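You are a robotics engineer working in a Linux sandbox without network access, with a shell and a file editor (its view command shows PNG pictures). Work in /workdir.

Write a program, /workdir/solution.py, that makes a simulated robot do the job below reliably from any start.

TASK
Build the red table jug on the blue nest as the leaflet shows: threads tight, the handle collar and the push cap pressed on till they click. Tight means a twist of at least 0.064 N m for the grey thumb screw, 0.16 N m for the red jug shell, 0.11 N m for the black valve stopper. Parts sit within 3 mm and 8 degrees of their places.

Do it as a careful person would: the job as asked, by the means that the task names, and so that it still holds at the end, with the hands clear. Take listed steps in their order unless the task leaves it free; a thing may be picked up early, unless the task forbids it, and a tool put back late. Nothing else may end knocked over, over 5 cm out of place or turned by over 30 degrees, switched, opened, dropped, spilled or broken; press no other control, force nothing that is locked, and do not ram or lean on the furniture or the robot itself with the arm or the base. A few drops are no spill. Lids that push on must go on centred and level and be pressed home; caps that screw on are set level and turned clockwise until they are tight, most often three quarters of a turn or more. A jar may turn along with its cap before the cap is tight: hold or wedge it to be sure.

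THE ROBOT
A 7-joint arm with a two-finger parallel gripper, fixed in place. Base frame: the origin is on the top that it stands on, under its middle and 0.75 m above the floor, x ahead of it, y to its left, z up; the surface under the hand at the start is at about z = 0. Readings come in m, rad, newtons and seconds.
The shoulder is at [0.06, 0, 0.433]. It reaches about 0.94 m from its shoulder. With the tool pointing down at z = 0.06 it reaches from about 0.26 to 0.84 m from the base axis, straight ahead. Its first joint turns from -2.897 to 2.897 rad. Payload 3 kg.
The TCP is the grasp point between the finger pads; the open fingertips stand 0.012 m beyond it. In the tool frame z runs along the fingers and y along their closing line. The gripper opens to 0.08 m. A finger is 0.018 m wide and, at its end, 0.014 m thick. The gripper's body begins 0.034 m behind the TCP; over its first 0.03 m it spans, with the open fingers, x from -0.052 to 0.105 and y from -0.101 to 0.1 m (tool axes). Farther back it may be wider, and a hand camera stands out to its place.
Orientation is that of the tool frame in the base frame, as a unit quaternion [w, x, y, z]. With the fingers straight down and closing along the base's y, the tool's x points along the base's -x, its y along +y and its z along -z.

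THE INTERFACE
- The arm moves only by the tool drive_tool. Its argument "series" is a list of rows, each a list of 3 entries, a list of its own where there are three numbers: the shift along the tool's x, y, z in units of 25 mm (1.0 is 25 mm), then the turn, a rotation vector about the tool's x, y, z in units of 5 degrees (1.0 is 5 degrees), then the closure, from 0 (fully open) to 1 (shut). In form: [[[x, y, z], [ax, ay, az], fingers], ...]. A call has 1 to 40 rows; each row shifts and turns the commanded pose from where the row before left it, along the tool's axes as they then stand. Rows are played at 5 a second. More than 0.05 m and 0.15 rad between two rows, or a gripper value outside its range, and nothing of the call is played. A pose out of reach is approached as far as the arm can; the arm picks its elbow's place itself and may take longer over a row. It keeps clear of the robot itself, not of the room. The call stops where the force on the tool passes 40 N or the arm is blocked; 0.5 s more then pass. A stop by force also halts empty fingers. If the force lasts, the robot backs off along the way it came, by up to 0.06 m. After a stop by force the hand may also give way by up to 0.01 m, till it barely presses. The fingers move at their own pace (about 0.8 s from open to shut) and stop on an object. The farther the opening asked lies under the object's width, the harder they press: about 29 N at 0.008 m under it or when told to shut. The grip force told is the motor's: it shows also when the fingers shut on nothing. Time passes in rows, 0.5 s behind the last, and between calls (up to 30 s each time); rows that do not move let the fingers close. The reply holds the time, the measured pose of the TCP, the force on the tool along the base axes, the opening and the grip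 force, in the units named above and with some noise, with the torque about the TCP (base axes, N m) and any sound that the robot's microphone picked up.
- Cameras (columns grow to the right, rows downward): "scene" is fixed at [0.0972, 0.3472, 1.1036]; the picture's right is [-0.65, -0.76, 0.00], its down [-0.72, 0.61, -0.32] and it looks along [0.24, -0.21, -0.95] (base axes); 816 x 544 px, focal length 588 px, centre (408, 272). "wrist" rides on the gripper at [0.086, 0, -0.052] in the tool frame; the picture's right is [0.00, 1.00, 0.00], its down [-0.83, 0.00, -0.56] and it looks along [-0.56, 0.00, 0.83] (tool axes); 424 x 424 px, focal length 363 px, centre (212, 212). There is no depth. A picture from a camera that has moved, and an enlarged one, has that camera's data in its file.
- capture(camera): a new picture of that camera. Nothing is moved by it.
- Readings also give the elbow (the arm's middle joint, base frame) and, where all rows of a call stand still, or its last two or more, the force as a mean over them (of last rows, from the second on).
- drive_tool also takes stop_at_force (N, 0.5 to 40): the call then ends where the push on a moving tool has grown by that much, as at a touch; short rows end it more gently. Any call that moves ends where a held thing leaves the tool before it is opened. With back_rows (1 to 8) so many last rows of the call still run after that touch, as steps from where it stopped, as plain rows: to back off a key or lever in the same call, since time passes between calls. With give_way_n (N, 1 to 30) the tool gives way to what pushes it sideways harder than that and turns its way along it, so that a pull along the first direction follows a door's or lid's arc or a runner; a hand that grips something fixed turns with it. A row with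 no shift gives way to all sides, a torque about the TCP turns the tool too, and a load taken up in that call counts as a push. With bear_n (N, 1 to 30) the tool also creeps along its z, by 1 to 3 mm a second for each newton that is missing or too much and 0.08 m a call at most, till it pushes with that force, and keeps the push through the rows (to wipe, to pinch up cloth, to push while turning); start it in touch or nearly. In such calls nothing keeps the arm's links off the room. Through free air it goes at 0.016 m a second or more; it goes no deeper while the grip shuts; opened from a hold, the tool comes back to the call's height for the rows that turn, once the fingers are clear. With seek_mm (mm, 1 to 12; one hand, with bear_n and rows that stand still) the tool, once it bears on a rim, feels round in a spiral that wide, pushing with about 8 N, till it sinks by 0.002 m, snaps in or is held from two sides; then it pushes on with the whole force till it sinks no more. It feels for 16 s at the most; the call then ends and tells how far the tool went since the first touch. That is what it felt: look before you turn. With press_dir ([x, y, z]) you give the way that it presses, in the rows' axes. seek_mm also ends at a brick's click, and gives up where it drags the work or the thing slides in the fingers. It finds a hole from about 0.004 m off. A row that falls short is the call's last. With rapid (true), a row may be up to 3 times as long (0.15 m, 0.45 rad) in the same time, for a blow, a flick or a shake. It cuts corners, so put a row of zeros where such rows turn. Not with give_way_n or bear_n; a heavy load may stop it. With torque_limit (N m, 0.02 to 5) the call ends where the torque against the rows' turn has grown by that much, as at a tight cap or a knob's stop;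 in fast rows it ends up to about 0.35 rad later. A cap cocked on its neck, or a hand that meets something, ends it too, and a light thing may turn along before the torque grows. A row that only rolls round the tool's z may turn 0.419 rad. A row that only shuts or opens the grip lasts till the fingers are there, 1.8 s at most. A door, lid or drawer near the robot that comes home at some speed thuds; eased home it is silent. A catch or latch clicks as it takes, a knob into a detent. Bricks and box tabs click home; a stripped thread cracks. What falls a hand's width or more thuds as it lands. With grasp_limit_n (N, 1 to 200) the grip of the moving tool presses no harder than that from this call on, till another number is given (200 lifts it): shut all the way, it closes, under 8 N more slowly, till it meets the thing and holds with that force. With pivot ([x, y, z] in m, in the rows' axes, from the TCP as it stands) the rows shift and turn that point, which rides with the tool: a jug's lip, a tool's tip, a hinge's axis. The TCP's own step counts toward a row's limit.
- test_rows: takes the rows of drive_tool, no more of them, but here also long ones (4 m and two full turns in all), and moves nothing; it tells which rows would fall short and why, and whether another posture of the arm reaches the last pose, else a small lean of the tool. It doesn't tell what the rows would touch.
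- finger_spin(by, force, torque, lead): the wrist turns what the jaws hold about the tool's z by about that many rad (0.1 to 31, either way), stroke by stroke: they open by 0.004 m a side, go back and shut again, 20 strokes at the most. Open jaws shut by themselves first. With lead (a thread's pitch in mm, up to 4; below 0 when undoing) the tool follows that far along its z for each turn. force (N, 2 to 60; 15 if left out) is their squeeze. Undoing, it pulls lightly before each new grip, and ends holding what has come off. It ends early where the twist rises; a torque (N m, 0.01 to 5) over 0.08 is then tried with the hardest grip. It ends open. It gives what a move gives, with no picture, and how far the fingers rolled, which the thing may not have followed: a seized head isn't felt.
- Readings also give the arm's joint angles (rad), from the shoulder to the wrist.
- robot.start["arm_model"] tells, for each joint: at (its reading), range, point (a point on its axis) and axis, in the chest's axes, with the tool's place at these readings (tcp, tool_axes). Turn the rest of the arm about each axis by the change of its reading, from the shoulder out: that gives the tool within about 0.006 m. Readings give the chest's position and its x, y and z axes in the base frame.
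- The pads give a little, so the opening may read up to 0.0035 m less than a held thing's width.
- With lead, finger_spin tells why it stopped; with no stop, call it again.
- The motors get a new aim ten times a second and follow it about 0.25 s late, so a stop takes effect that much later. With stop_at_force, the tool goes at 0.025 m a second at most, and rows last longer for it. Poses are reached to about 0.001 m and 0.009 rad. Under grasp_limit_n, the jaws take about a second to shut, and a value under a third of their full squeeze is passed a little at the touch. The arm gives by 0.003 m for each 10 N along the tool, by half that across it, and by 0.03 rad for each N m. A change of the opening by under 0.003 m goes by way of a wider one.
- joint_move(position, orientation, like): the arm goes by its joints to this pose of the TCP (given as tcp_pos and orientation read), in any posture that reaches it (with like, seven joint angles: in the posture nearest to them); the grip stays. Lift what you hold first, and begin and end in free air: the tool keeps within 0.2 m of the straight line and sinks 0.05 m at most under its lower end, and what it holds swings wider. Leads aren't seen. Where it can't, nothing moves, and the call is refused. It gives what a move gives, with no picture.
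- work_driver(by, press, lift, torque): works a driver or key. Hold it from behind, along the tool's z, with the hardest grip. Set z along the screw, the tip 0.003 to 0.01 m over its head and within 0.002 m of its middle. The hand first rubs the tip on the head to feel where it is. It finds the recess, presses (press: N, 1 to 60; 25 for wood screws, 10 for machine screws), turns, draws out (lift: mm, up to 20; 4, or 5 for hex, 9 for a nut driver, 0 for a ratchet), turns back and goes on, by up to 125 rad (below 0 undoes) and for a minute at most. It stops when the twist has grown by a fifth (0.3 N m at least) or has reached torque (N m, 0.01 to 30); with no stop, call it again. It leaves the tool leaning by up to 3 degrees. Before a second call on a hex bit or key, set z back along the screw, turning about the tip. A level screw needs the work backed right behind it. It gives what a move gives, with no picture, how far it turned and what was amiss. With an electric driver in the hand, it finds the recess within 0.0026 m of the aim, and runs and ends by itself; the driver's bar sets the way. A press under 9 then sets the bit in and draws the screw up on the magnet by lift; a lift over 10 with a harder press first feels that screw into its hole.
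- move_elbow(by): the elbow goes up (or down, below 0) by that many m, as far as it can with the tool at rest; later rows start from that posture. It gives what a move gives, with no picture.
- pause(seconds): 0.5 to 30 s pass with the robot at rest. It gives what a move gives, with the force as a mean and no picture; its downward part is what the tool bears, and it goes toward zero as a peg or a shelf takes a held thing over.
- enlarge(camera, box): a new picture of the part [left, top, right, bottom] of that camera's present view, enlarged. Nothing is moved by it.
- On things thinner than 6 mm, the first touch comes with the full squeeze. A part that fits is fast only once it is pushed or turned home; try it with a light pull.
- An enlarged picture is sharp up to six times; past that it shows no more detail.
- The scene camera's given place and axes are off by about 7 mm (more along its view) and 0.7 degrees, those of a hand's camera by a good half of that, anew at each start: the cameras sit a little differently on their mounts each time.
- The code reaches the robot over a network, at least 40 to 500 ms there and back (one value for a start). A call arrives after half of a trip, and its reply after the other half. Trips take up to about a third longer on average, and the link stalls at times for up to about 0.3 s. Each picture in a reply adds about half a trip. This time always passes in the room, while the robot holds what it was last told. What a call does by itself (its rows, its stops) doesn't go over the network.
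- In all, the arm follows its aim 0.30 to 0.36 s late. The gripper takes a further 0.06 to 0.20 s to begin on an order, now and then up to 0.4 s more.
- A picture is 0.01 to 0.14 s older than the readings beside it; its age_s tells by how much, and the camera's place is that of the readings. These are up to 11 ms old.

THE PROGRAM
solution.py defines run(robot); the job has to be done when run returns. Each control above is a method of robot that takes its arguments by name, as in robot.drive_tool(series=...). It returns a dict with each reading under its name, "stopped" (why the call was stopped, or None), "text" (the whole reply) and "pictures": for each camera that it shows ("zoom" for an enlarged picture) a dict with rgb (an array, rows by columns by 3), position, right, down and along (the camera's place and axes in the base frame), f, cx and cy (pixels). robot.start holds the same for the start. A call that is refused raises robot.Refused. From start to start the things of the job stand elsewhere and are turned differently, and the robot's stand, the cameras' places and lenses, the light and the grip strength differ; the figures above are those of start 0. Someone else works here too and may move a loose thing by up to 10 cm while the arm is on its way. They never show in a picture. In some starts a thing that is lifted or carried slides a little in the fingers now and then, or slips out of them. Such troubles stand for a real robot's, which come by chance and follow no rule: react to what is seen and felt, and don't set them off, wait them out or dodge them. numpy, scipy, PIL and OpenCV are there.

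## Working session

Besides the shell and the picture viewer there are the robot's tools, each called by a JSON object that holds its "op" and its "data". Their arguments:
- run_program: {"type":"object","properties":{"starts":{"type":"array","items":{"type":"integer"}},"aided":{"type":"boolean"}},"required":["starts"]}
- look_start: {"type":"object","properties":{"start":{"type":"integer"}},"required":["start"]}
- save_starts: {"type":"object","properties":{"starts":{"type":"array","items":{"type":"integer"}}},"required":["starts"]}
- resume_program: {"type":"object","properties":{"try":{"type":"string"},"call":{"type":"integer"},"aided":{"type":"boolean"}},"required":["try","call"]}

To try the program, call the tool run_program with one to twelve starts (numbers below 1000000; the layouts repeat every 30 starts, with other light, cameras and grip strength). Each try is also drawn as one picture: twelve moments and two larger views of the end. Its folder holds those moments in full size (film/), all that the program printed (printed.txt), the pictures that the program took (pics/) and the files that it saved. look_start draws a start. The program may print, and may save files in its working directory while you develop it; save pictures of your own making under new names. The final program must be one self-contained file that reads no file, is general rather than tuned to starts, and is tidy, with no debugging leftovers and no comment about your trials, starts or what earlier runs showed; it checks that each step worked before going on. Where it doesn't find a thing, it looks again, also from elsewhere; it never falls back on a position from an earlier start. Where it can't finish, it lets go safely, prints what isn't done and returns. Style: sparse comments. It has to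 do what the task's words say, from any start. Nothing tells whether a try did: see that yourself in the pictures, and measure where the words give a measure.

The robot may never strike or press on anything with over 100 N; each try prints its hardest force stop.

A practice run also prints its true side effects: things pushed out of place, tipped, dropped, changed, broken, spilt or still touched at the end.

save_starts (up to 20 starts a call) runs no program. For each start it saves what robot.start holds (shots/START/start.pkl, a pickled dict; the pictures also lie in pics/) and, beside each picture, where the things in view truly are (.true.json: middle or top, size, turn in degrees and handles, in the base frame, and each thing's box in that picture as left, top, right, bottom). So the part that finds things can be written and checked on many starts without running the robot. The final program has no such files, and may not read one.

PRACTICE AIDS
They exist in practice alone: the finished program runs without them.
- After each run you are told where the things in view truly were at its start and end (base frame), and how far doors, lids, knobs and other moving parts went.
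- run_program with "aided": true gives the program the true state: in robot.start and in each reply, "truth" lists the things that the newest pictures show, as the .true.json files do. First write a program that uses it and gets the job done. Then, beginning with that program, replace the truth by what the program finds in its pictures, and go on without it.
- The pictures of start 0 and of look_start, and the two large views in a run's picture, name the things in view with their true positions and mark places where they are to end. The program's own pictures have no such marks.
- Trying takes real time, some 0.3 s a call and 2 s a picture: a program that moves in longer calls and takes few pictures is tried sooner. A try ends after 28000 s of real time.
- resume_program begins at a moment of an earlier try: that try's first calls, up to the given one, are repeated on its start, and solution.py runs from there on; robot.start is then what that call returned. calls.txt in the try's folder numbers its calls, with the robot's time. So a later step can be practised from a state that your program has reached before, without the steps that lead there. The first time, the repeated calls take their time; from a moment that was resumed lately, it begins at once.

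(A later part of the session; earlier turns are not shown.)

```bash
cd /workdir; cat src/e_plan.py src/f_eyes.py
```

```text
# ---------------------------------------------------------------- room and paths

def crust(low, high, spacing=15):
    """Points on the faces of a box."""
    axes = [np.linspace(a, b, int(np.ceil((b - a) / spacing)) + 1) for a, b in zip(low, high)]
    points = np.stack(np.meshgrid(*axes), -1).reshape(-1, 3)
    return points[((points == low) | (points == high)).any(1)] * MM


PALM = np.vstack([crust((-22, -103, -50), (22, 103, -37), 11), crust((-22, -103, -115), (22, 103, -60), 22),
                  crust((-53, -17, -88), (-29, 17, -48)),
                  crust((76, -14, -88), (111, 14, -52)), crust((28, -10, -108), (90, 10, -88)),
                  crust((-45, -45, -160), (45, 45, -115), 30), crust((-20, -92, -160), (20, -45, -120), 25)])
FINGER = np.vstack([crust((-9, 0, -9), (9, 14.5, 12), 7), crust((-10, 2, -22), (10, 20, -14), 10),
                    crust((-10, 2, -37), (10, 26, -30), 12)])
FAR = 40 * MM
LIFTS = ((0, 0), (-0.025, 0), (0, 0.25), (0.04, 0), (-0.05, 0), (0, 0.5), (0.04, 0.3), (-0.1, 0), (0.08, 0.1), (0.05, 0.6),
         (-0.16, 0), (0.12, 0.4))


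def fingers(width):
    one = FINGER + [0, width / 2, 0]
    return np.vstack([one, one * [1, -1, 1]])


def hand(width):
    return np.vstack([fingers(width), PALM])


def spread(poses, points):
    """The points as each of the poses places them."""
    return np.array([pose @ points for pose in poses])


class Room:
    """Where things are, as far as known."""

    def __init__(self):
        self.things = {"stand": (STAND, Pose()), "pole": (POLE, Pose()), "column": (COLUMN, Pose())}
        self.floor = 0.0

    def pose(self, name):
        return self.things[name][1]

    def near(self, point, *skip):
        """The things that may hide something at this point."""
        return [(shape, pose) for thing, (shape, pose) in self.things.items()
                if isinstance(thing, Thing) and thing not in skip and np.linalg.norm(pose @ shape.middle - point) < shape.span + 0.1]

    def in_jug(self, part):
        return part in self.things and np.linalg.norm((self.pose(part).p - self.pose("nest").p)[:2]) < 12 * MM

    def put(self, thing, pose):
        if thing is RING and pose.tilt > TAU / 4:
            pose = pose @ Pose(UP * thing.top, turn([np.pi, 0, 0]))
        if pose.tilt < 0.06 and abs(pose.p[2]) < 2.5 * MM:
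            pose = Pose(pose @ (UP * thing.mark) * [1, 1, 0], yawed(heading(pose.R[:, 0])))
        self.things[thing] = thing.shape, pose

    def distance(self, points, skip=(), far=FAR):
        nearest = np.full(points.shape[:-1], far)
        for name, (shape, pose) in self.things.items():
            if name not in skip:
                local = (points - pose.p) @ pose.R
                close = ((local > shape.low - far) & (local < shape.high + far)).all(-1)
                if close.any():
                    nearest[close] = np.minimum(nearest[close], shape.distance(local[close]))
        return nearest

    def clearance(self, points, skip=()):
        return np.minimum(self.distance(points, skip), points[..., 2] - self.floor).min(-1)


class Mover:
    """Moves the hand, with what it holds, through the room."""

    def __init__(self, arm, room):
        self.arm, self.room, self.kinematics = arm, room, arm.kinematics
        self.load = np.zeros((0, 3))

    def outline(self):
        return np.vstack([hand(self.arm.width), self.load])

    def forearm_clearance(self, joints):
        _, points, axes = self.kinematics.forward(joints)
        elbow, wrist, _, flange = points[3:]
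        bulge = wrist + 0.08 * axes[5]
        points = np.vstack([np.linspace(elbow, wrist, 7), np.linspace(wrist - 0.24 * axes[4], bulge, 6),
                            np.linspace(bulge, wrist, 3), np.linspace(wrist, flange - 0.107 * axes[6], 3)])
        return min(self.room.distance(points, ("column",), 0.12).min(), points[:, 2].min()) - 0.07

    def posture(self, goal):
        joints = self.kinematics.solve(goal, self.arm.joints, 0.02)
        return joints if joints is not None and self.forearm_clearance(joints) > 0 else None

    def onward(self, goal, joints):
        """Joint angles for the goal in the same kind of posture as those given, or None."""
        found = self.kinematics.solve(goal, joints, 3)
        return found if found is not None and np.abs(found - joints).max() < 1.3 else None

    def above(self, pose, joints, height):
        """The pose lifted to a height, drawn in or leant out as far as the arm needs, and its joint angles; or None."""
        if height <= pose.p[2]:
            return pose, joints
        outward, outline = spoke(heading(pose.p - self.kinematics.shoulder)), self.outline()
        least = min(self.room.clearance(pose @ outline) - 1.5 * MM, 5 * MM)
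        for shift, lean in LIFTS:
            lifted = Pose(pose.p + UP * (height - pose.p[2]) + shift * outward, turn(lean * np.cross(UP, outward)) @ pose.R)
            found, way = self.onward(lifted, joints), line(pose, lifted)
            if (found is not None and all(self.kinematics.roomy(step, 0.05) for step in way[1:])
                    and self.room.clearance(spread(way, outline)).min() > least):
                return lifted, found
        return None

    def sweep(self, start, goal):
        """Poses and joint angles on the way by the joints."""
        joints = np.linspace(start, goal, int((np.abs(goal - start) * [1, 1, 1, 1, 0.5, 0.5, 0.3]).max() / 0.03) + 2)
        return [self.kinematics.forward(q)[0] for q in joints], joints

    def route(self, goal, joints, margin):
        """The ends of the swing that leads to the goal: low with a load, else over the heads of the parts."""
        start, outline = self.arm.pose, self.outline()
        cruise = 0.19 if not len(self.load) and np.linalg.norm((goal.p - start.p)[:2]) > 0.1 else 0
        heights = np.r_[0, np.arange(min(start.p[2], goal.p[2]) + 0.025, 0.62, 0.03)]
        best = -0.6 * margin, None
        for height in sorted(heights, key=lambda height: max(height, min(start.p[2], goal.p[2])) < cruise):
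            first = self.above(start, self.arm.joints, height)
            last = first and self.above(goal, joints, height)
            if last is None:
                continue
            poses, angles = self.sweep(first[1], last[1])
            slack = self.room.clearance(spread(poses, outline)).min() - margin
            if slack > best[0]:
                slack = min(slack, *(self.forearm_clearance(q) + 2 * MM for q in angles[::3]))
            if slack > best[0] + MM:
                best = slack, (first, last)
            if slack >= 0:
                break
        if best[1] is None:
            log('DUMP', 'route', goal, joints)  #D
            raise NoWay("no free way")
        return best[1]

    def swing(self, goal, joints):
        """Goes by the joints, in pieces that each stay near their chord."""
        poses, angles = self.sweep(self.arm.joints, joints)
        points, first = np.array([pose.p for pose in poses]), 0
        poses[-1] = goal
        while first < len(poses) - 1:
            last = len(poses) - 1
            while last > first + 1:
                piece = points[first:last + 1]
                stray = np.linalg.norm(piece - np.linspace(piece[0], piece[-1], len(piece)), axis=1).max()
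                if stray < 0.14 and piece[:, 2].min() > min(piece[0, 2], piece[-1, 2]) - 0.03:
                    break
                last = (first + 2 * last) // 3
            try:
                self.arm.jump(poses[last], angles[last])
            except self.arm.robot.Refused as refusal:
                raise NoWay(str(refusal)) from None
            self.check()
            first = last

    def check(self):
        if self.arm.reply["stopped"]:
            raise Trouble("stopped on the way: " + self.arm.reply["stopped"])

    def slide(self, goal, step=0.04):
        if max(self.arm.pose.gap(goal)) > MM:
            self.arm.glide(goal, step=step)
            self.check()

    def rise(self, height):
        lifted = self.above(self.arm.pose, self.arm.joints, height)
        self.slide(lifted[0] if lifted else self.arm.pose.raised(height - self.arm.pose.p[2]))

    def travel(self, goal, joints=None, margin=16 * MM):
        joints = self.posture(goal) if joints is None else joints
        if joints is None:
            raise NoWay("out of reach")
        first, last = self.route(goal, joints, margin)
        self.slide(first[0])
        self.swing(*last)
        self.slide(goal)
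        if self.arm.pose.gap(goal)[0] > 8 * MM:
            raise NoWay("the arm fell short")


def line(start, goal):
    length, angle = start.gap(goal)
    return [start.toward(goal, share) for share in np.linspace(0, 1, int((length + 0.1 * angle) / 0.012) + 2)]
# ---------------------------------------------------------------- looking

def grid(centre, half, cell, height):
    steps = np.arange(-round(half / cell), round(half / cell) + 1) * cell
    x, y = np.meshgrid(centre[0] + steps, centre[1] + steps, indexing="ij")
    return np.stack([x, y, np.full_like(x, height)], -1)


def disc(outer, cell, inner=-1.0):
    radii = np.linalg.norm(grid((0, 0), outer, cell, 0), axis=-1)
    kernel = ((radii <= outer) & (radii > inner)).astype(np.float32)
    return kernel / kernel.sum()


def smeared(image, kernel):
    return cv2.filter2D(image.astype(np.float32), -1, kernel, borderType=cv2.BORDER_CONSTANT)


def peak(scores):
    return np.unravel_index(np.argmax(scores), scores.shape)


class Eyes:
    def __init__(self, mover):
        self.mover, self.arm, self.robot = mover, mover.arm, mover.arm.robot
        self.lens = View(self.robot.start["pictures"]["wrist"])
        self.correction, self.tint = Pose(), None

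    def scene(self):
        return View(self.robot.capture(camera="scene")["pictures"]["scene"])

    def shoot(self, point=None, size=None):
        """A picture from the hand, enlarged to a field of this size round the point."""
        camera, limit = self.arm.pose @ MOUNT @ self.correction, self.lens.size.min()
        half = np.inf if size is None else self.lens.focal * size / 2 / np.linalg.norm(point - camera.p)
        if half < 0.45 * limit:
            middle = np.clip(self.lens.project(point, camera), half, limit - half)
            picture = self.robot.enlarge(camera="wrist", box=np.r_[middle - half, middle + half].tolist())["pictures"]["zoom"]
        else:
            picture = self.robot.capture(camera="wrist")["pictures"]["wrist"]
        view = View(picture, self.correction, self.arm.width)
        view.hand = self.arm.pose.shifted(self.arm.bias)
        if self.tint is not None:
            view.balance[:2] = self.tint
        return view

    def orbit(self, point, distance, sides, size=None, skip=()):
        """Pictures of the point from these sides, counted from the way that the arm reaches out."""
        views = []
        for i, side in enumerate(sides[::1 if self.arm.joints[6] > -0.8 else -1]):
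            if self.aim(point, distance, heading(point) + side, 0.35 * (i % 2), 0.8, skip):
                views.append(self.shoot(point, size))
        return views

    def aim(self, point, distance, yaw=None, lean=0.0, stray=np.pi, skip=()):
        """Moves the camera to see the point, from as near the given side and slant as is free."""
        mover, present = self.mover, heading(-self.arm.pose.R[:, 0])
        wishes = [(abs(swing) * (0.3 if yaw is None else 1) + 2 * abs(slant - lean) + 5 * extra, swing, slant, extra)
                  for swing in np.arange(-7, 9) * TAU / 16 if abs(swing) <= stray
                  for slant in lean + np.array([0, -0.2, 0.2, -0.4, 0.4, -0.6]) if -0.45 < slant < 0.65
                  for extra in (0, 0.06, 0.14)]
        outline = mover.outline()
        for _, swing, slant, extra in sorted(wishes):
            axes = pointing((present if yaw is None else yaw) + swing, slant)
            pose = Pose(point - axes @ (MOUNT @ [0, 0, distance + extra]), axes)
            sight = np.linspace(pose @ MOUNT.p, point + 0.03 * unit(pose @ MOUNT.p - point), 40)
            if mover.room.clearance(pose @ outline) > 20 * MM and mover.room.distance(sight, skip).min() > 0:
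                try:
                    mover.travel(pose)
                    return True
                except NoWay as trouble:
                    if 'reach' not in str(trouble): log('aim', trouble)  #D
                    continue
        return False


# ---------------------------------------------------------------- the nest and the camera's mount

def spot_nest(views):
    """The likeliest place of the nest, and how much of it looks blue."""
    cell = 5 * MM
    points = grid((0.3, 0), 0.7, cell, 12 * MM)
    points[np.linalg.norm(points, axis=-1) > 0.8] = 0
    blue = np.max([view.plan("blue", points)[0] for view in views], 0)
    scores = smeared(blue, disc(0.065, cell)) - smeared(blue, disc(0.14, cell, 0.1))
    return points[peak(scores)] * [1, 1, 0], scores.max()


def match_nest(views, near):
    """The nest's pose in each view, at the heading that suits them all, and how well it matches."""
    points, field = grid(near, 0.135, 1.5 * MM, 14 * MM), grid((0, 0), 0.09, 1.5 * MM, 16.3 * MM)
    plans = [view.plan("blue", points)[0].astype(np.float32) for view in views]
    found = []
    for yaw in np.radians(np.arange(0, 90, 2)):
        local = field @ yawed(yaw)
        square = np.abs(local[..., :2]).max(-1)
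        others = (np.linalg.norm(local[..., None, :] - BOLTS, axis=-1).min(-1) < 4.5 * MM, square < 10 * MM,
                  np.abs(square - 0.074) < 7 * MM)
        plate = (square < 63 * MM) & ~others[0] & ~others[1]
        pattern = plate / plate.sum() - sum(weight * area / area.sum() for weight, area in zip((0.25, 0.25, 0.5), others))
        tables = [cv2.matchTemplate(plan, pattern.astype(np.float32), cv2.TM_CCORR) for plan in plans]
        found.append([(Pose(points[60:, 60:][peak(table)] * [1, 1, 0], yawed(yaw)), table.max()) for table in tables])
    return max(found, key=lambda matches: sum(score for _, score in matches))


def calibrate(views, nest, correction, matches=()):
    """Finds the nest's pose and the camera's true seat on the hand together."""
    def place(values, view):
        return (Pose(nest.p + values[:3], nest.R @ yawed(values[3])),
                view.given @ correction @ Pose(values[4:7], turn(values[7:])))

    def misses(values):
        rows = [values / prior]
        for view, match in matches:
            pose, camera = place(values, view)
            match = match @ Pose(R=yawed(np.pi / 2 * np.round(heading(match.R.T @ nest.R[:, 0]) / (np.pi / 2))))
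            rows.append((view.project(pose @ BOLTS, camera) - view.project(match @ BOLTS)).ravel())
        return np.concatenate(rows)

    prior = np.array([0.01, 0.01, 0.1 * MM, 0.03] + [0.005] * 3 + [0.01] * 3)
    rough = optimize.least_squares(misses, np.zeros(10), loss="soft_l1", x_scale=prior).x
    values, score = fit(views, NEST, lambda v, view: place(rough + v, view), prior, 3 * MM, rounds=3)
    pose, camera = place(rough + values, views[0])
    return Pose(pose.p * [1, 1, 0], pose.R), views[0].given.inverse() @ camera, score


def reading_bias(views):
    """How far the arm's readings lie beside the places that its camera is told."""
    gaps = np.concatenate([view.hand.p - view.given @ MOUNT.inverse().p for view in views])
    terms = np.vstack([np.c_[np.eye(3)[:, :2], view.hand.R] for view in views])
    return np.r_[optimize.least_squares(lambda x: (terms @ x - gaps / MM), np.zeros(5), loss="soft_l1", f_scale=0.2).x[:2] * MM, 0]
```

```bash
cd /workdir; cat src/g_find.py src/h_survey.py
```

```text
# ---------------------------------------------------------------- finding things

class Patch:
    """One colour's fit round a point of a view, scaled to cells of a given size."""

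    def __init__(self, view, thing, point, half, cell):
        self.view, self.shape, self.glossy = view, thing.shape, thing.colour == "steel"
        self.origin, self.scale, self.count = view.project(point), view.grain(point) / cell, int(half / cell)
        pixels = self.origin + grid((0, 0), self.count, 1, 0)[..., 1::-1] / self.scale
        self.fit = view.colour(thing.colour, pixels).astype(np.float32)
        self.clear = cv2.blur(view.shows(pixels).astype(np.float32), (int(1.3 * self.shape.span / cell),) * 2)

    def cells(self, points):
        return (self.view.project(points) - self.origin) * self.scale + self.count

    def stamp(self, pose):
        """Weights that are positive on the shape's picture and negative round it."""
        points, normals = self.shape.surface
        cells = self.cells(pose @ points) - self.cells(pose @ self.shape.core)
        half = int(np.abs(cells).max()) + 6
        columns, rows = np.rint(cells + half).astype(int).T
        whole, body = np.zeros((2, 2 * half + 1, 2 * half + 1), np.uint8)
        whole[rows, columns] = 1
        shown = slice(None)
        if self.glossy:
            sight, normals = unit(self.view.camera.p - pose.p), normals @ pose.R.T
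            shown = (normals @ sight > 0) & (2 * (normals @ sight) * normals[:, 2] > sight[2])
        body[rows[shown], columns[shown]] = 1
        whole, body = (cv2.morphologyEx(mask, cv2.MORPH_CLOSE, np.ones((3, 3))) for mask in (whole, body))
        halo = cv2.dilate(whole, np.ones((9, 9))) - cv2.dilate(whole, np.ones((2, 2)))
        return (body / max(body.sum(), 1) - halo / halo.sum()).astype(np.float32)

    def likeness(self, pose, shifts):
        """How well the shape matches at each shift from the pose; NaN where it is out of view."""
        cells = self.cells(pose @ self.shape.core + shifts)[None]
        scores = cv2.filter2D(self.fit, -1, self.stamp(pose), borderType=cv2.BORDER_CONSTANT)
        return np.where(sample(self.clear, cells)[0] > 0.85, sample(scores, cells)[0], np.nan)


def consensus(scores):
    """The mean over the views that see a place, without the worst of them, which may be blocked."""
    ranked, count = -np.sort(-scores, 0), np.isfinite(scores).sum(0)
    used = np.minimum(count, np.maximum(np.ceil(0.7 * count), 2))
    taken = np.arange(len(scores)).reshape(-1, *[1] * count.ndim) < used
    return np.where(taken, ranked, 0).sum(0) / (used + 0.4)


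def showing(views, point, most=7):
    """The views that show the point best."""
    views = [view for view in views if view.shows(view.project(point))]
    return sorted(views, key=lambda view: view.grain(point) * (1 + np.abs(view.project(point) / view.size - 0.5).max()))[:most]


def blobs(views, thing, places, upright):
    """The places of a grid that show most of the thing's colour, the best first."""
    cell, points = np.linalg.norm(places[1, 0] - places[0, 0]), thing.shape.surface[0]
    if upright:
        height, radii = thing.mark, np.linalg.norm(points[np.abs(points[:, 2] - thing.mark) < 3 * MM, :2], axis=1)
        inner, outer = radii.min() * (thing in (RING, GASKET)) - cell / 2, radii.max()
    else:
        inner, outer = -1, thing.shape.high[1]
        height = min(outer, thing.shape.high[2] / 2 + 0.01)
    plans = [view.plan(thing.colour, places + UP * height) for view in views]
    plan = consensus(np.array([np.where(seen, fit, np.nan) for fit, seen in plans], np.float32))
    scores = smeared(plan, disc(outer, cell, inner)) - 0.7 * smeared(plan, disc(outer + 0.016, cell, outer + 0.005))
    tops = (scores == ndimage.maximum_filter(scores, int(2 * min(outer, 0.03) / cell) + 3)) & (scores > 0.04)
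    return places[tops][np.argsort(-scores[tops])]


@dataclass
class Find:
    score: float
    pose: Pose


def best(finds):
    return max(finds, key=lambda find: find.score, default=Find(0.0, None))


def leading(finds, count, apart=0.0):
    """The best finds, each turned against those before it by at least an angle."""
    kept = []
    for find in sorted(finds, key=lambda find: -find.score):
        if len(kept) < count and all(find.pose.gap(other.pose)[1] >= apart for other in kept):
            kept.append(find)
    return kept


class Search:
    """Matches a thing's outline to the views round a point."""

    def __init__(self, views, thing, point, half):
        self.shape, self.point, self.half = thing.shape, point, half
        self.cell = max(self.shape.span / 26, 1.4 * MM)
        reach = np.linalg.norm(self.shape.skin - self.shape.core, axis=1).max()
        self.patches = [Patch(view, thing, point, 1.2 * (half + reach) + 0.015, self.cell) for view in showing(views, point)]

    def match(self, pose, half, lifts=(0,)):
        if not self.patches:
            return Find(0.0, pose)
        shifts = np.vstack([grid((0, 0), half, self.cell, lift).reshape(-1, 3) for lift in lifts])
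        scores = consensus(np.array([patch.likeness(pose, shifts) for patch in self.patches]))
        return Find(scores.max(), pose.shifted(shifts[scores.argmax()]))

    def lying(self, axes, lifts=(0,)):
        return self.match(self.shape.resting(axes, self.point), self.half, lifts)

    def climb(self, find, *steps):
        """Turns and shifts the match as long as that betters it."""
        for step in steps:
            for _ in range(5):
                core = find.pose @ self.shape.core
                poses = [Pose(core, turn(step * axis) @ find.pose.R) @ Pose(-self.shape.core) for axis in np.r_[np.eye(3), -np.eye(3)]]
                poses = [pose.raised(max(-(pose @ self.shape.skin)[:, 2].min(), 0)) for pose in poses]
                found = best(self.match(pose, 3 * self.cell, np.arange(-1, 3) * self.cell) for pose in poses)
                if found.score <= find.score:
                    break
                find = found
        return find

    def any_way(self, rests):
        """The best matches for lying in one of these ways at any heading, also on top of something."""
        finds = [self.lying(yawed(yaw) @ axes, (0, 0.006, 0.012, 0.02)) for axes in rests
                 for yaw in ([0] if self.shape.round and abs(axes[2, 2]) > 0.99 else np.arange(20) * TAU / 20)]
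        finds = leading(finds, 4, 0.6)
        return finds if self.shape.round else leading([self.climb(find, 0.2, 0.1) for find in finds], 2, 0.3)


def confirm(views, thing, find, play, room):
    """Fits a find's edges, and adds the share of them that is seen to its score."""
    views, pose = showing(views, find.pose @ thing.shape.core, 5), find.pose
    if not views:
        return Find(0.0, pose)
    for _ in range(1 + (play[3] > 0)):
        pose, score = refit(views, thing.shape, pose, play, screens=room.near(pose.p, thing))
    return Find(find.score + score, pose)
# ---------------------------------------------------------------- the bench

class Ground:
    """Where the views show the bare mat, on a plan round the nest."""

    def __init__(self, views, frame, cell, room):
        self.frame, self.cell, self.points = frame, cell, grid((0, 0), 0.81, cell, 0)
        self.mat, self.count, total = np.zeros((3, *self.points.shape[:2]), np.float32)
        for view in views:
            covered = np.zeros_like(view.clear)
            for name, (shape, pose) in room.things.items():
                if isinstance(name, Thing) or name in ("stand", "nest", "leaflet"):
                    cv2.fillConvexPoly(covered, cv2.convexHull(np.rint(view.project(pose @ shape.skin)).astype(np.int32)), 1)
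            pixels = view.project(frame @ self.points)
            seen = view.shows(pixels) & (sample(cv2.dilate(covered, np.ones((9, 9))), pixels) == 0)
            fit = view.colour("mat", pixels) * seen
            self.mat, self.count, total = np.maximum(self.mat, fit), self.count + seen, total + fit
        self.share = total / np.maximum(self.count, 1)

    def leaflet(self):
        """The pose of the middle of the leaflet's front edge, and how well its outline matches."""
        taken, field = np.where(self.count > 0, 1 - self.mat, 0.5), grid((0, 0), 0.26, self.cell, 0)
        finds = []
        for yaw in (np.arange(4)[:, None] * TAU / 4 + np.radians(np.arange(-6, 7, 1.5))).ravel():
            x, y, _ = np.moveaxis(field @ yawed(yaw), -1, 0)
            inside, around = (np.abs(x) < 0.21) & (y > 0) & (y < 0.12), (np.abs(x) < 0.24) & (y > -0.03) & (y < 0.06)
            around &= ~inside
            scores = smeared(taken, (inside / inside.sum() - around / around.sum()).astype(np.float32))
            x, y, _ = np.moveaxis(self.points @ yawed(yaw), -1, 0)
            scores[(y < 0.1) | (y > 0.45) | (np.abs(x) > 0.3)] = 0
            finds.append(Find(scores.max(), self.frame @ Pose(self.points[peak(scores)], yawed(yaw))))
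        return best(finds)

    def squares(self, half):
        """The places that look most like a square plate of this size."""
        reach = np.abs(grid((0, 0), half + 0.015, self.cell, 0)).max(-1)
        inside, around = reach < half, reach > half + self.cell
        taken = np.where(self.count > 0, 1 - self.mat, 0.4)
        scores = smeared(taken, (inside / inside.sum() - around / around.sum()).astype(np.float32))
        tops = (scores == ndimage.maximum_filter(scores, len(reach))) & (scores > 0.3)
        return leading([Find(score, self.frame @ Pose(point)) for score, point in zip(scores[tops], self.points[tops])], 4)

    def edge(self, axis, side):
        """Where the mat ends to one side of the nest, or else as far as it was seen."""
        places = side * np.moveaxis(self.points[..., axis], axis, 0)[::side, 0]
        seen = np.moveaxis((self.count > 0) & (np.abs(self.points[..., 1 - axis]) < 0.56), axis, 0)[::side]
        share = np.moveaxis(self.share, axis, 0)[::side]
        span = round(0.018 / self.cell)
        both = seen[:-span] & seen[span:]
        drops = ((share[:-span] - share[span:]) * both).sum(1) / np.maximum(both.sum(1), 0.15 / self.cell)
        drops = ndimage.uniform_filter1d(drops, span) * (places[:-span] > 0.28)
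        if drops.max() > 0.2:
            return side * (places[drops.argmax()] + span * self.cell / 2)
        return side * places[(share * seen).sum(1) > 0.05 / self.cell].max()


class Survey:
    """Finds the nest, the bench's furniture and the parts."""
    SURE = 0.93
    STANDING, ASKEW = np.array([4 * MM, 4 * MM, 0, 0, 0, 0]), np.array([3 * MM] * 3 + [0.07] * 3)

    def __init__(self, eyes):
        self.eyes, self.mover, self.arm, self.room = eyes, eyes.mover, eyes.arm, eyes.mover.room
        self.views = []
        self.nest = self.low = self.high = None

    def look_round(self):
        eyes, room = self.eyes, self.room
        self.find_nest()
        self.calibrate(0.46, np.linspace(-1.8, 3.4, 7))
        self.map_bench()
        self.views += self.sweep(0)
        self.map_bench()
        room.floor = 0.15
        self.calibrate(0.25, (-1.2, 0.9, 3.0))
        self.map_bench()
        self.find_standing()
        self.find_post()
        for part in STEPS:
            if part not in room.things and part is not COLLAR:
                self.hunt(part, self.standing(part, self.views, self.places()))
        self.find_collar()
        self.map_clutter()
        room.floor = 0.0

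    def find_nest(self):
        """Finds the nest from high above, where nothing stands in the way."""
        arm, eyes = self.arm, self.eyes
        views = [View(arm.robot.start["pictures"][camera]) for camera in ("scene", "wrist")]
        self.room.things["camera"] = Shape(Block((-60, -60, -60), (60, 60, 60), 30)), views[0].camera
        self.mover.rise(0.34)
        self.room.floor = 0.28
        for bearing in (None, 0.0, 0.9, -0.9, 1.7, -1.7):
            if bearing is not None:
                self.mover.travel(Pose(0.38 * spoke(np.array(bearing)) + 0.4 * UP, pointing(bearing, 0.2)))
                views = views[-4:] + [eyes.shoot(), eyes.scene()]
            near, score = spot_nest(views)
            if score > (0.8 if bearing is None else 0.55) and eyes.aim(near, 0.44, heading(near), 0.2):
                (self.nest, score), = match_nest([eyes.shoot()], near)
                log('nest', self.nest.p, score)  #D
                if score > 0.45:
                    return
        raise Trouble("the nest wasn't found")

    def calibrate(self, distance, sides):
        eyes = self.eyes
        for shift in (0, 0.4, -0.3):
            self.views += eyes.orbit(self.nest.p + 0.012 * UP, distance, np.array(sides) + shift, skip=("nest",))
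            eyes.tint = np.median([view.balance[:2] for view in self.views], 0)
            for view in self.views:
                view.balance[:2] = eyes.tint
            views = [view for view in self.views if view.shows(view.project(self.nest @ BOLTS)).all()]
            matches = [(view, pose) for view, (pose, score) in zip(views, match_nest(views, self.nest.p)) if score > 0.4]
            if len(matches) < 3:
                continue
            yaw = heading(self.nest.R[:, 0])
            nest = Pose(self.nest.p, yawed(yaw + wrap(heading(matches[0][1].R[:, 0]) - yaw, TAU / 4)))
            nest, correction, score = calibrate(views, nest, eyes.correction, matches)
            log('cal', len(views), len(matches), nest.p / MM, np.degrees(heading(nest.R[:, 0])), correction.p / MM, np.degrees(turn_of(correction.R)), score, reading_bias(self.views) / MM)  #D
            if score > 0.45:
                self.nest, eyes.correction, self.arm.bias = nest, correction, reading_bias(self.views)
                self.arm.note(self.arm.reply)
                for view in self.views:
                    view.camera = view.given @ correction
                return
        raise Trouble("the nest couldn't be measured")

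    def map_bench(self):
        """The leaflet stands at the back; that tells the nest's right and left, and where to expect walls."""
        things = self.room.things
        things.pop("leaflet", None)
        leaflet = Ground(self.views, self.nest, 6 * MM, self.room).leaflet()
        if leaflet.score < 0.4:
            raise Trouble("the leaflet wasn't found")
        quarters = np.round(heading(self.nest.R.T @ leaflet.pose.R[:, 0]) / (TAU / 4))
        self.nest = self.nest @ Pose(R=yawed(quarters * TAU / 4))
        things["nest"], things["leaflet"] = (NEST, self.nest), (LEAFLET, leaflet.pose)
        ground = Ground(self.views, self.nest, 4.5 * MM, self.room)
        self.low, self.high = (np.array([ground.edge(axis, side) for axis in (0, 1)]) for side in (-1, 1))
        left, back = self.low[0] / MM + 5, self.high[1] / MM - 5
        things["walls"] = Shape(Block((-1500, back, 0), (1500, 1500, 1500)), Block((-1500, -1500, 0), (left, 1500, 1500))), self.nest
        log('bench', np.degrees(heading(self.nest.R[:, 0])), leaflet.score, self.nest.inverse() @ leaflet.pose.p / MM, self.low / MM, self.high / MM)  #D

    def sweep(self, phase):
        """Pictures of the whole bench."""
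        views = []
        for i, y in enumerate((0.22, 0.02, -0.18)):
            for j, x in enumerate(np.linspace(-0.42, 0.42, 5)[::(-1) ** i]):
                point = self.nest @ [x, y, 0.03]
                if np.linalg.norm(point) > 0.17 and self.eyes.aim(point, 0.45, heading(point) + 0.5 * (-1) ** (i + j + phase) + phase, 0.3):
                    views.append(self.eyes.shoot())
        return views

    def places(self, near=None, half=0.0):
        if near is not None:
            return grid(near, half, 3 * MM, 0)
        x, y = np.meshgrid(*[np.arange(max(a, -0.7), min(b, 0.7), 4 * MM) for a, b in zip(self.low, self.high)], indexing="ij")
        return self.nest @ np.stack([x, y, np.zeros_like(x)], -1)

    def vacant(self, thing, pose):
        """Whether no other known thing stands there."""
        return (all(np.linalg.norm((pose @ thing.shape.core - place @ shape.core)[:2]) > 0.9 * shape.solids[0].radius
                    for shape, place in self.room.near(pose.p * [1, 1, 0], thing, COLLAR))
                and self.room.distance(pose @ thing.shape.skin, (thing, "clutter", "tall", "nest")).min() > -6 * MM)

    def standing(self, thing, views, places):
        """Likely places where the thing stands upright, the best first."""
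        shape, axes = thing.shape, self.nest.R
        spots = [spot for spot in blobs(views, thing, places, True) if self.room.distance(spot[None] + 0.02 * UP, ("clutter", "tall")) > 0]
        finds = [Search(views, thing, spot + shape.core[2] * UP, 0.015).lying(axes) for spot in spots[:9]]
        finds = leading([find for find in finds if find.score > 0.25 and self.vacant(thing, find.pose)], 3)
        return leading([confirm(views, thing, find, self.STANDING, self.room) for find in finds], 3)

    def spots(self, part, views, places):
        """The places where most of the part's colour lies."""
        return [spot for spot in blobs(views, part, places, False) if self.room.distance(spot[None] + 0.02 * UP, ("clutter", "tall")) > 0
                and self.vacant(part, Pose(spot + 0.5 * UP - part.shape.core))][:3]

    def fallen(self, part, views, spots, rests=None):
        """Likely poses of the part lying in any way near the spots, the best first."""
        finds = []
        for spot in spots:
            search = Search(views, part, spot + min(part.shape.high[1], part.top / 2) * UP, min(0.5 * part.shape.span, 0.03) + 0.006)
            finds += search.any_way(part.shape.rests if rests is None else rests)
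        return leading([confirm(views, part, find, self.ASKEW, self.room) for find in leading(finds, 4)], 3)

    def find_standing(self):
        finds = [(find, part) for part in STEPS if part is not COLLAR for find in self.standing(part, self.views, self.places())]
        for find, part in sorted(finds, key=lambda pair: -pair[0].score):
            if find.score > self.SURE and part not in self.room.things and self.vacant(part, find.pose):
                self.accept(part, find)

    def find_post(self):
        squares = Ground(self.views, self.nest, 3 * MM, self.room).squares(POST.shape.high[0])
        self.accept(POST, best(confirm(self.views, POST, find, self.STANDING, self.room) for find in squares))

    def find_collar(self):
        if POST in self.room.things:
            hung = self.room.pose(POST).raised(POST.shape.high[2] - COLLAR.shape.solids[0].section[4, 1])
            search = Search(self.views, COLLAR, hung.p, 0.02)
            find = best(search.match(pose, 3 * MM) for pose in turned(hung, 48))
            log('hung', find.score)  #D
            if find.score > 0.3 and self.accept(COLLAR, confirm(self.close_views(COLLAR, find.pose), COLLAR, find, self.ASKEW, self.room)):
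                return
        self.hunt(COLLAR, self.fallen(COLLAR, self.views, self.spots(COLLAR, self.views, self.places())))

    def accept(self, thing, find):
        log('accept', thing.name, find.score, find.pose and find.pose.p / MM, find.pose and find.pose.R[2])  #D
        if find.score > self.SURE:
            self.room.put(thing, find.pose)
        return find.score > self.SURE

    def close_views(self, thing, pose):
        return self.eyes.orbit(pose @ thing.shape.core, 0.3, (-1.3, 0.1, 1.5, 2.9), max(0.11, 3.4 * thing.shape.span), (thing, "clutter"))

    def hunt(self, part, finds):
        """Goes to look closely at the likeliest finds; tells whether the part was found."""
        tried = []
        for find in leading(finds, 5):
            spot = find.pose @ part.shape.core * [1, 1, 0]
            log('hunt', part.name, find.score, spot / MM)  #D
            if all(np.linalg.norm(spot - other) > part.shape.span / 2 for other in tried):
                tried.append(spot)
                if self.accept(part, self.examine(part, self.close_views(part, find.pose), spot)):
                    return True
        return False

    def examine(self, part, views, spot):
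        """The best pose for the part in close views of a spot."""
        found = best(self.fallen(part, views, [spot]))
        if found.score < self.SURE + 0.15:
            sides = [0.0] if part.shape.round else np.arange(8) * TAU / 8
            leaning = [turn([0, tilt, 0]) @ yawed(side) for tilt in (0.65, 1.3, 1.9, 2.5) for side in sides]
            found = best([found, *self.fallen(part, views, [spot], leaning)])
        return found

    def relocate(self, part, near):
        """Finds a part that was moved or dropped near a point, or else anywhere on the bench."""
        self.room.things.pop(part, None)
        self.mover.rise(0.21)
        self.room.floor = 0.15
        try:
            for attempt in range(3):
                if attempt == 0 and near is not None:
                    views = self.eyes.orbit(near * [1, 1, 0], 0.4, (-1.0, 0.3, 1.6, 2.9), skip=list(self.room.things))
                    places = self.places(near, 0.2)
                else:
                    views, places = self.sweep(attempt), self.places()
                standing = self.standing(part, views, places) if views and part is not COLLAR else []
                if views and self.hunt(part, standing + self.fallen(part, views, self.spots(part, views, places))):
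                    return
        finally:
            self.room.floor = 0.0
        raise Lost(f"the {part.name} wasn't found")

    def map_clutter(self):
        """Whatever else covers the mat: small things count as low, large ones as tall."""
        cell = 3 * MM
        ground = Ground(self.views, self.nest, cell, self.room)
        within = ((ground.points[..., :2] > self.low + 0.012) & (ground.points[..., :2] < self.high + [1, -0.012])).all(-1)
        taken = ndimage.binary_opening((ground.count > 0) & (ground.mat < 0.4) & within, np.ones((3, 3)))
        tall = cv2.morphologyEx(taken.astype(np.uint8), cv2.MORPH_OPEN, np.uint8(disc(0.045, cell) > 0)) > 0
        for name, cells, height in (("clutter", taken & (ground.count > 1), 0.024), ("tall", tall, 0.27)):
            if cells.any():
                self.room.things[name] = Shape(Heap(cells, cell, height)), self.nest
        self.ground = ground  #D
```

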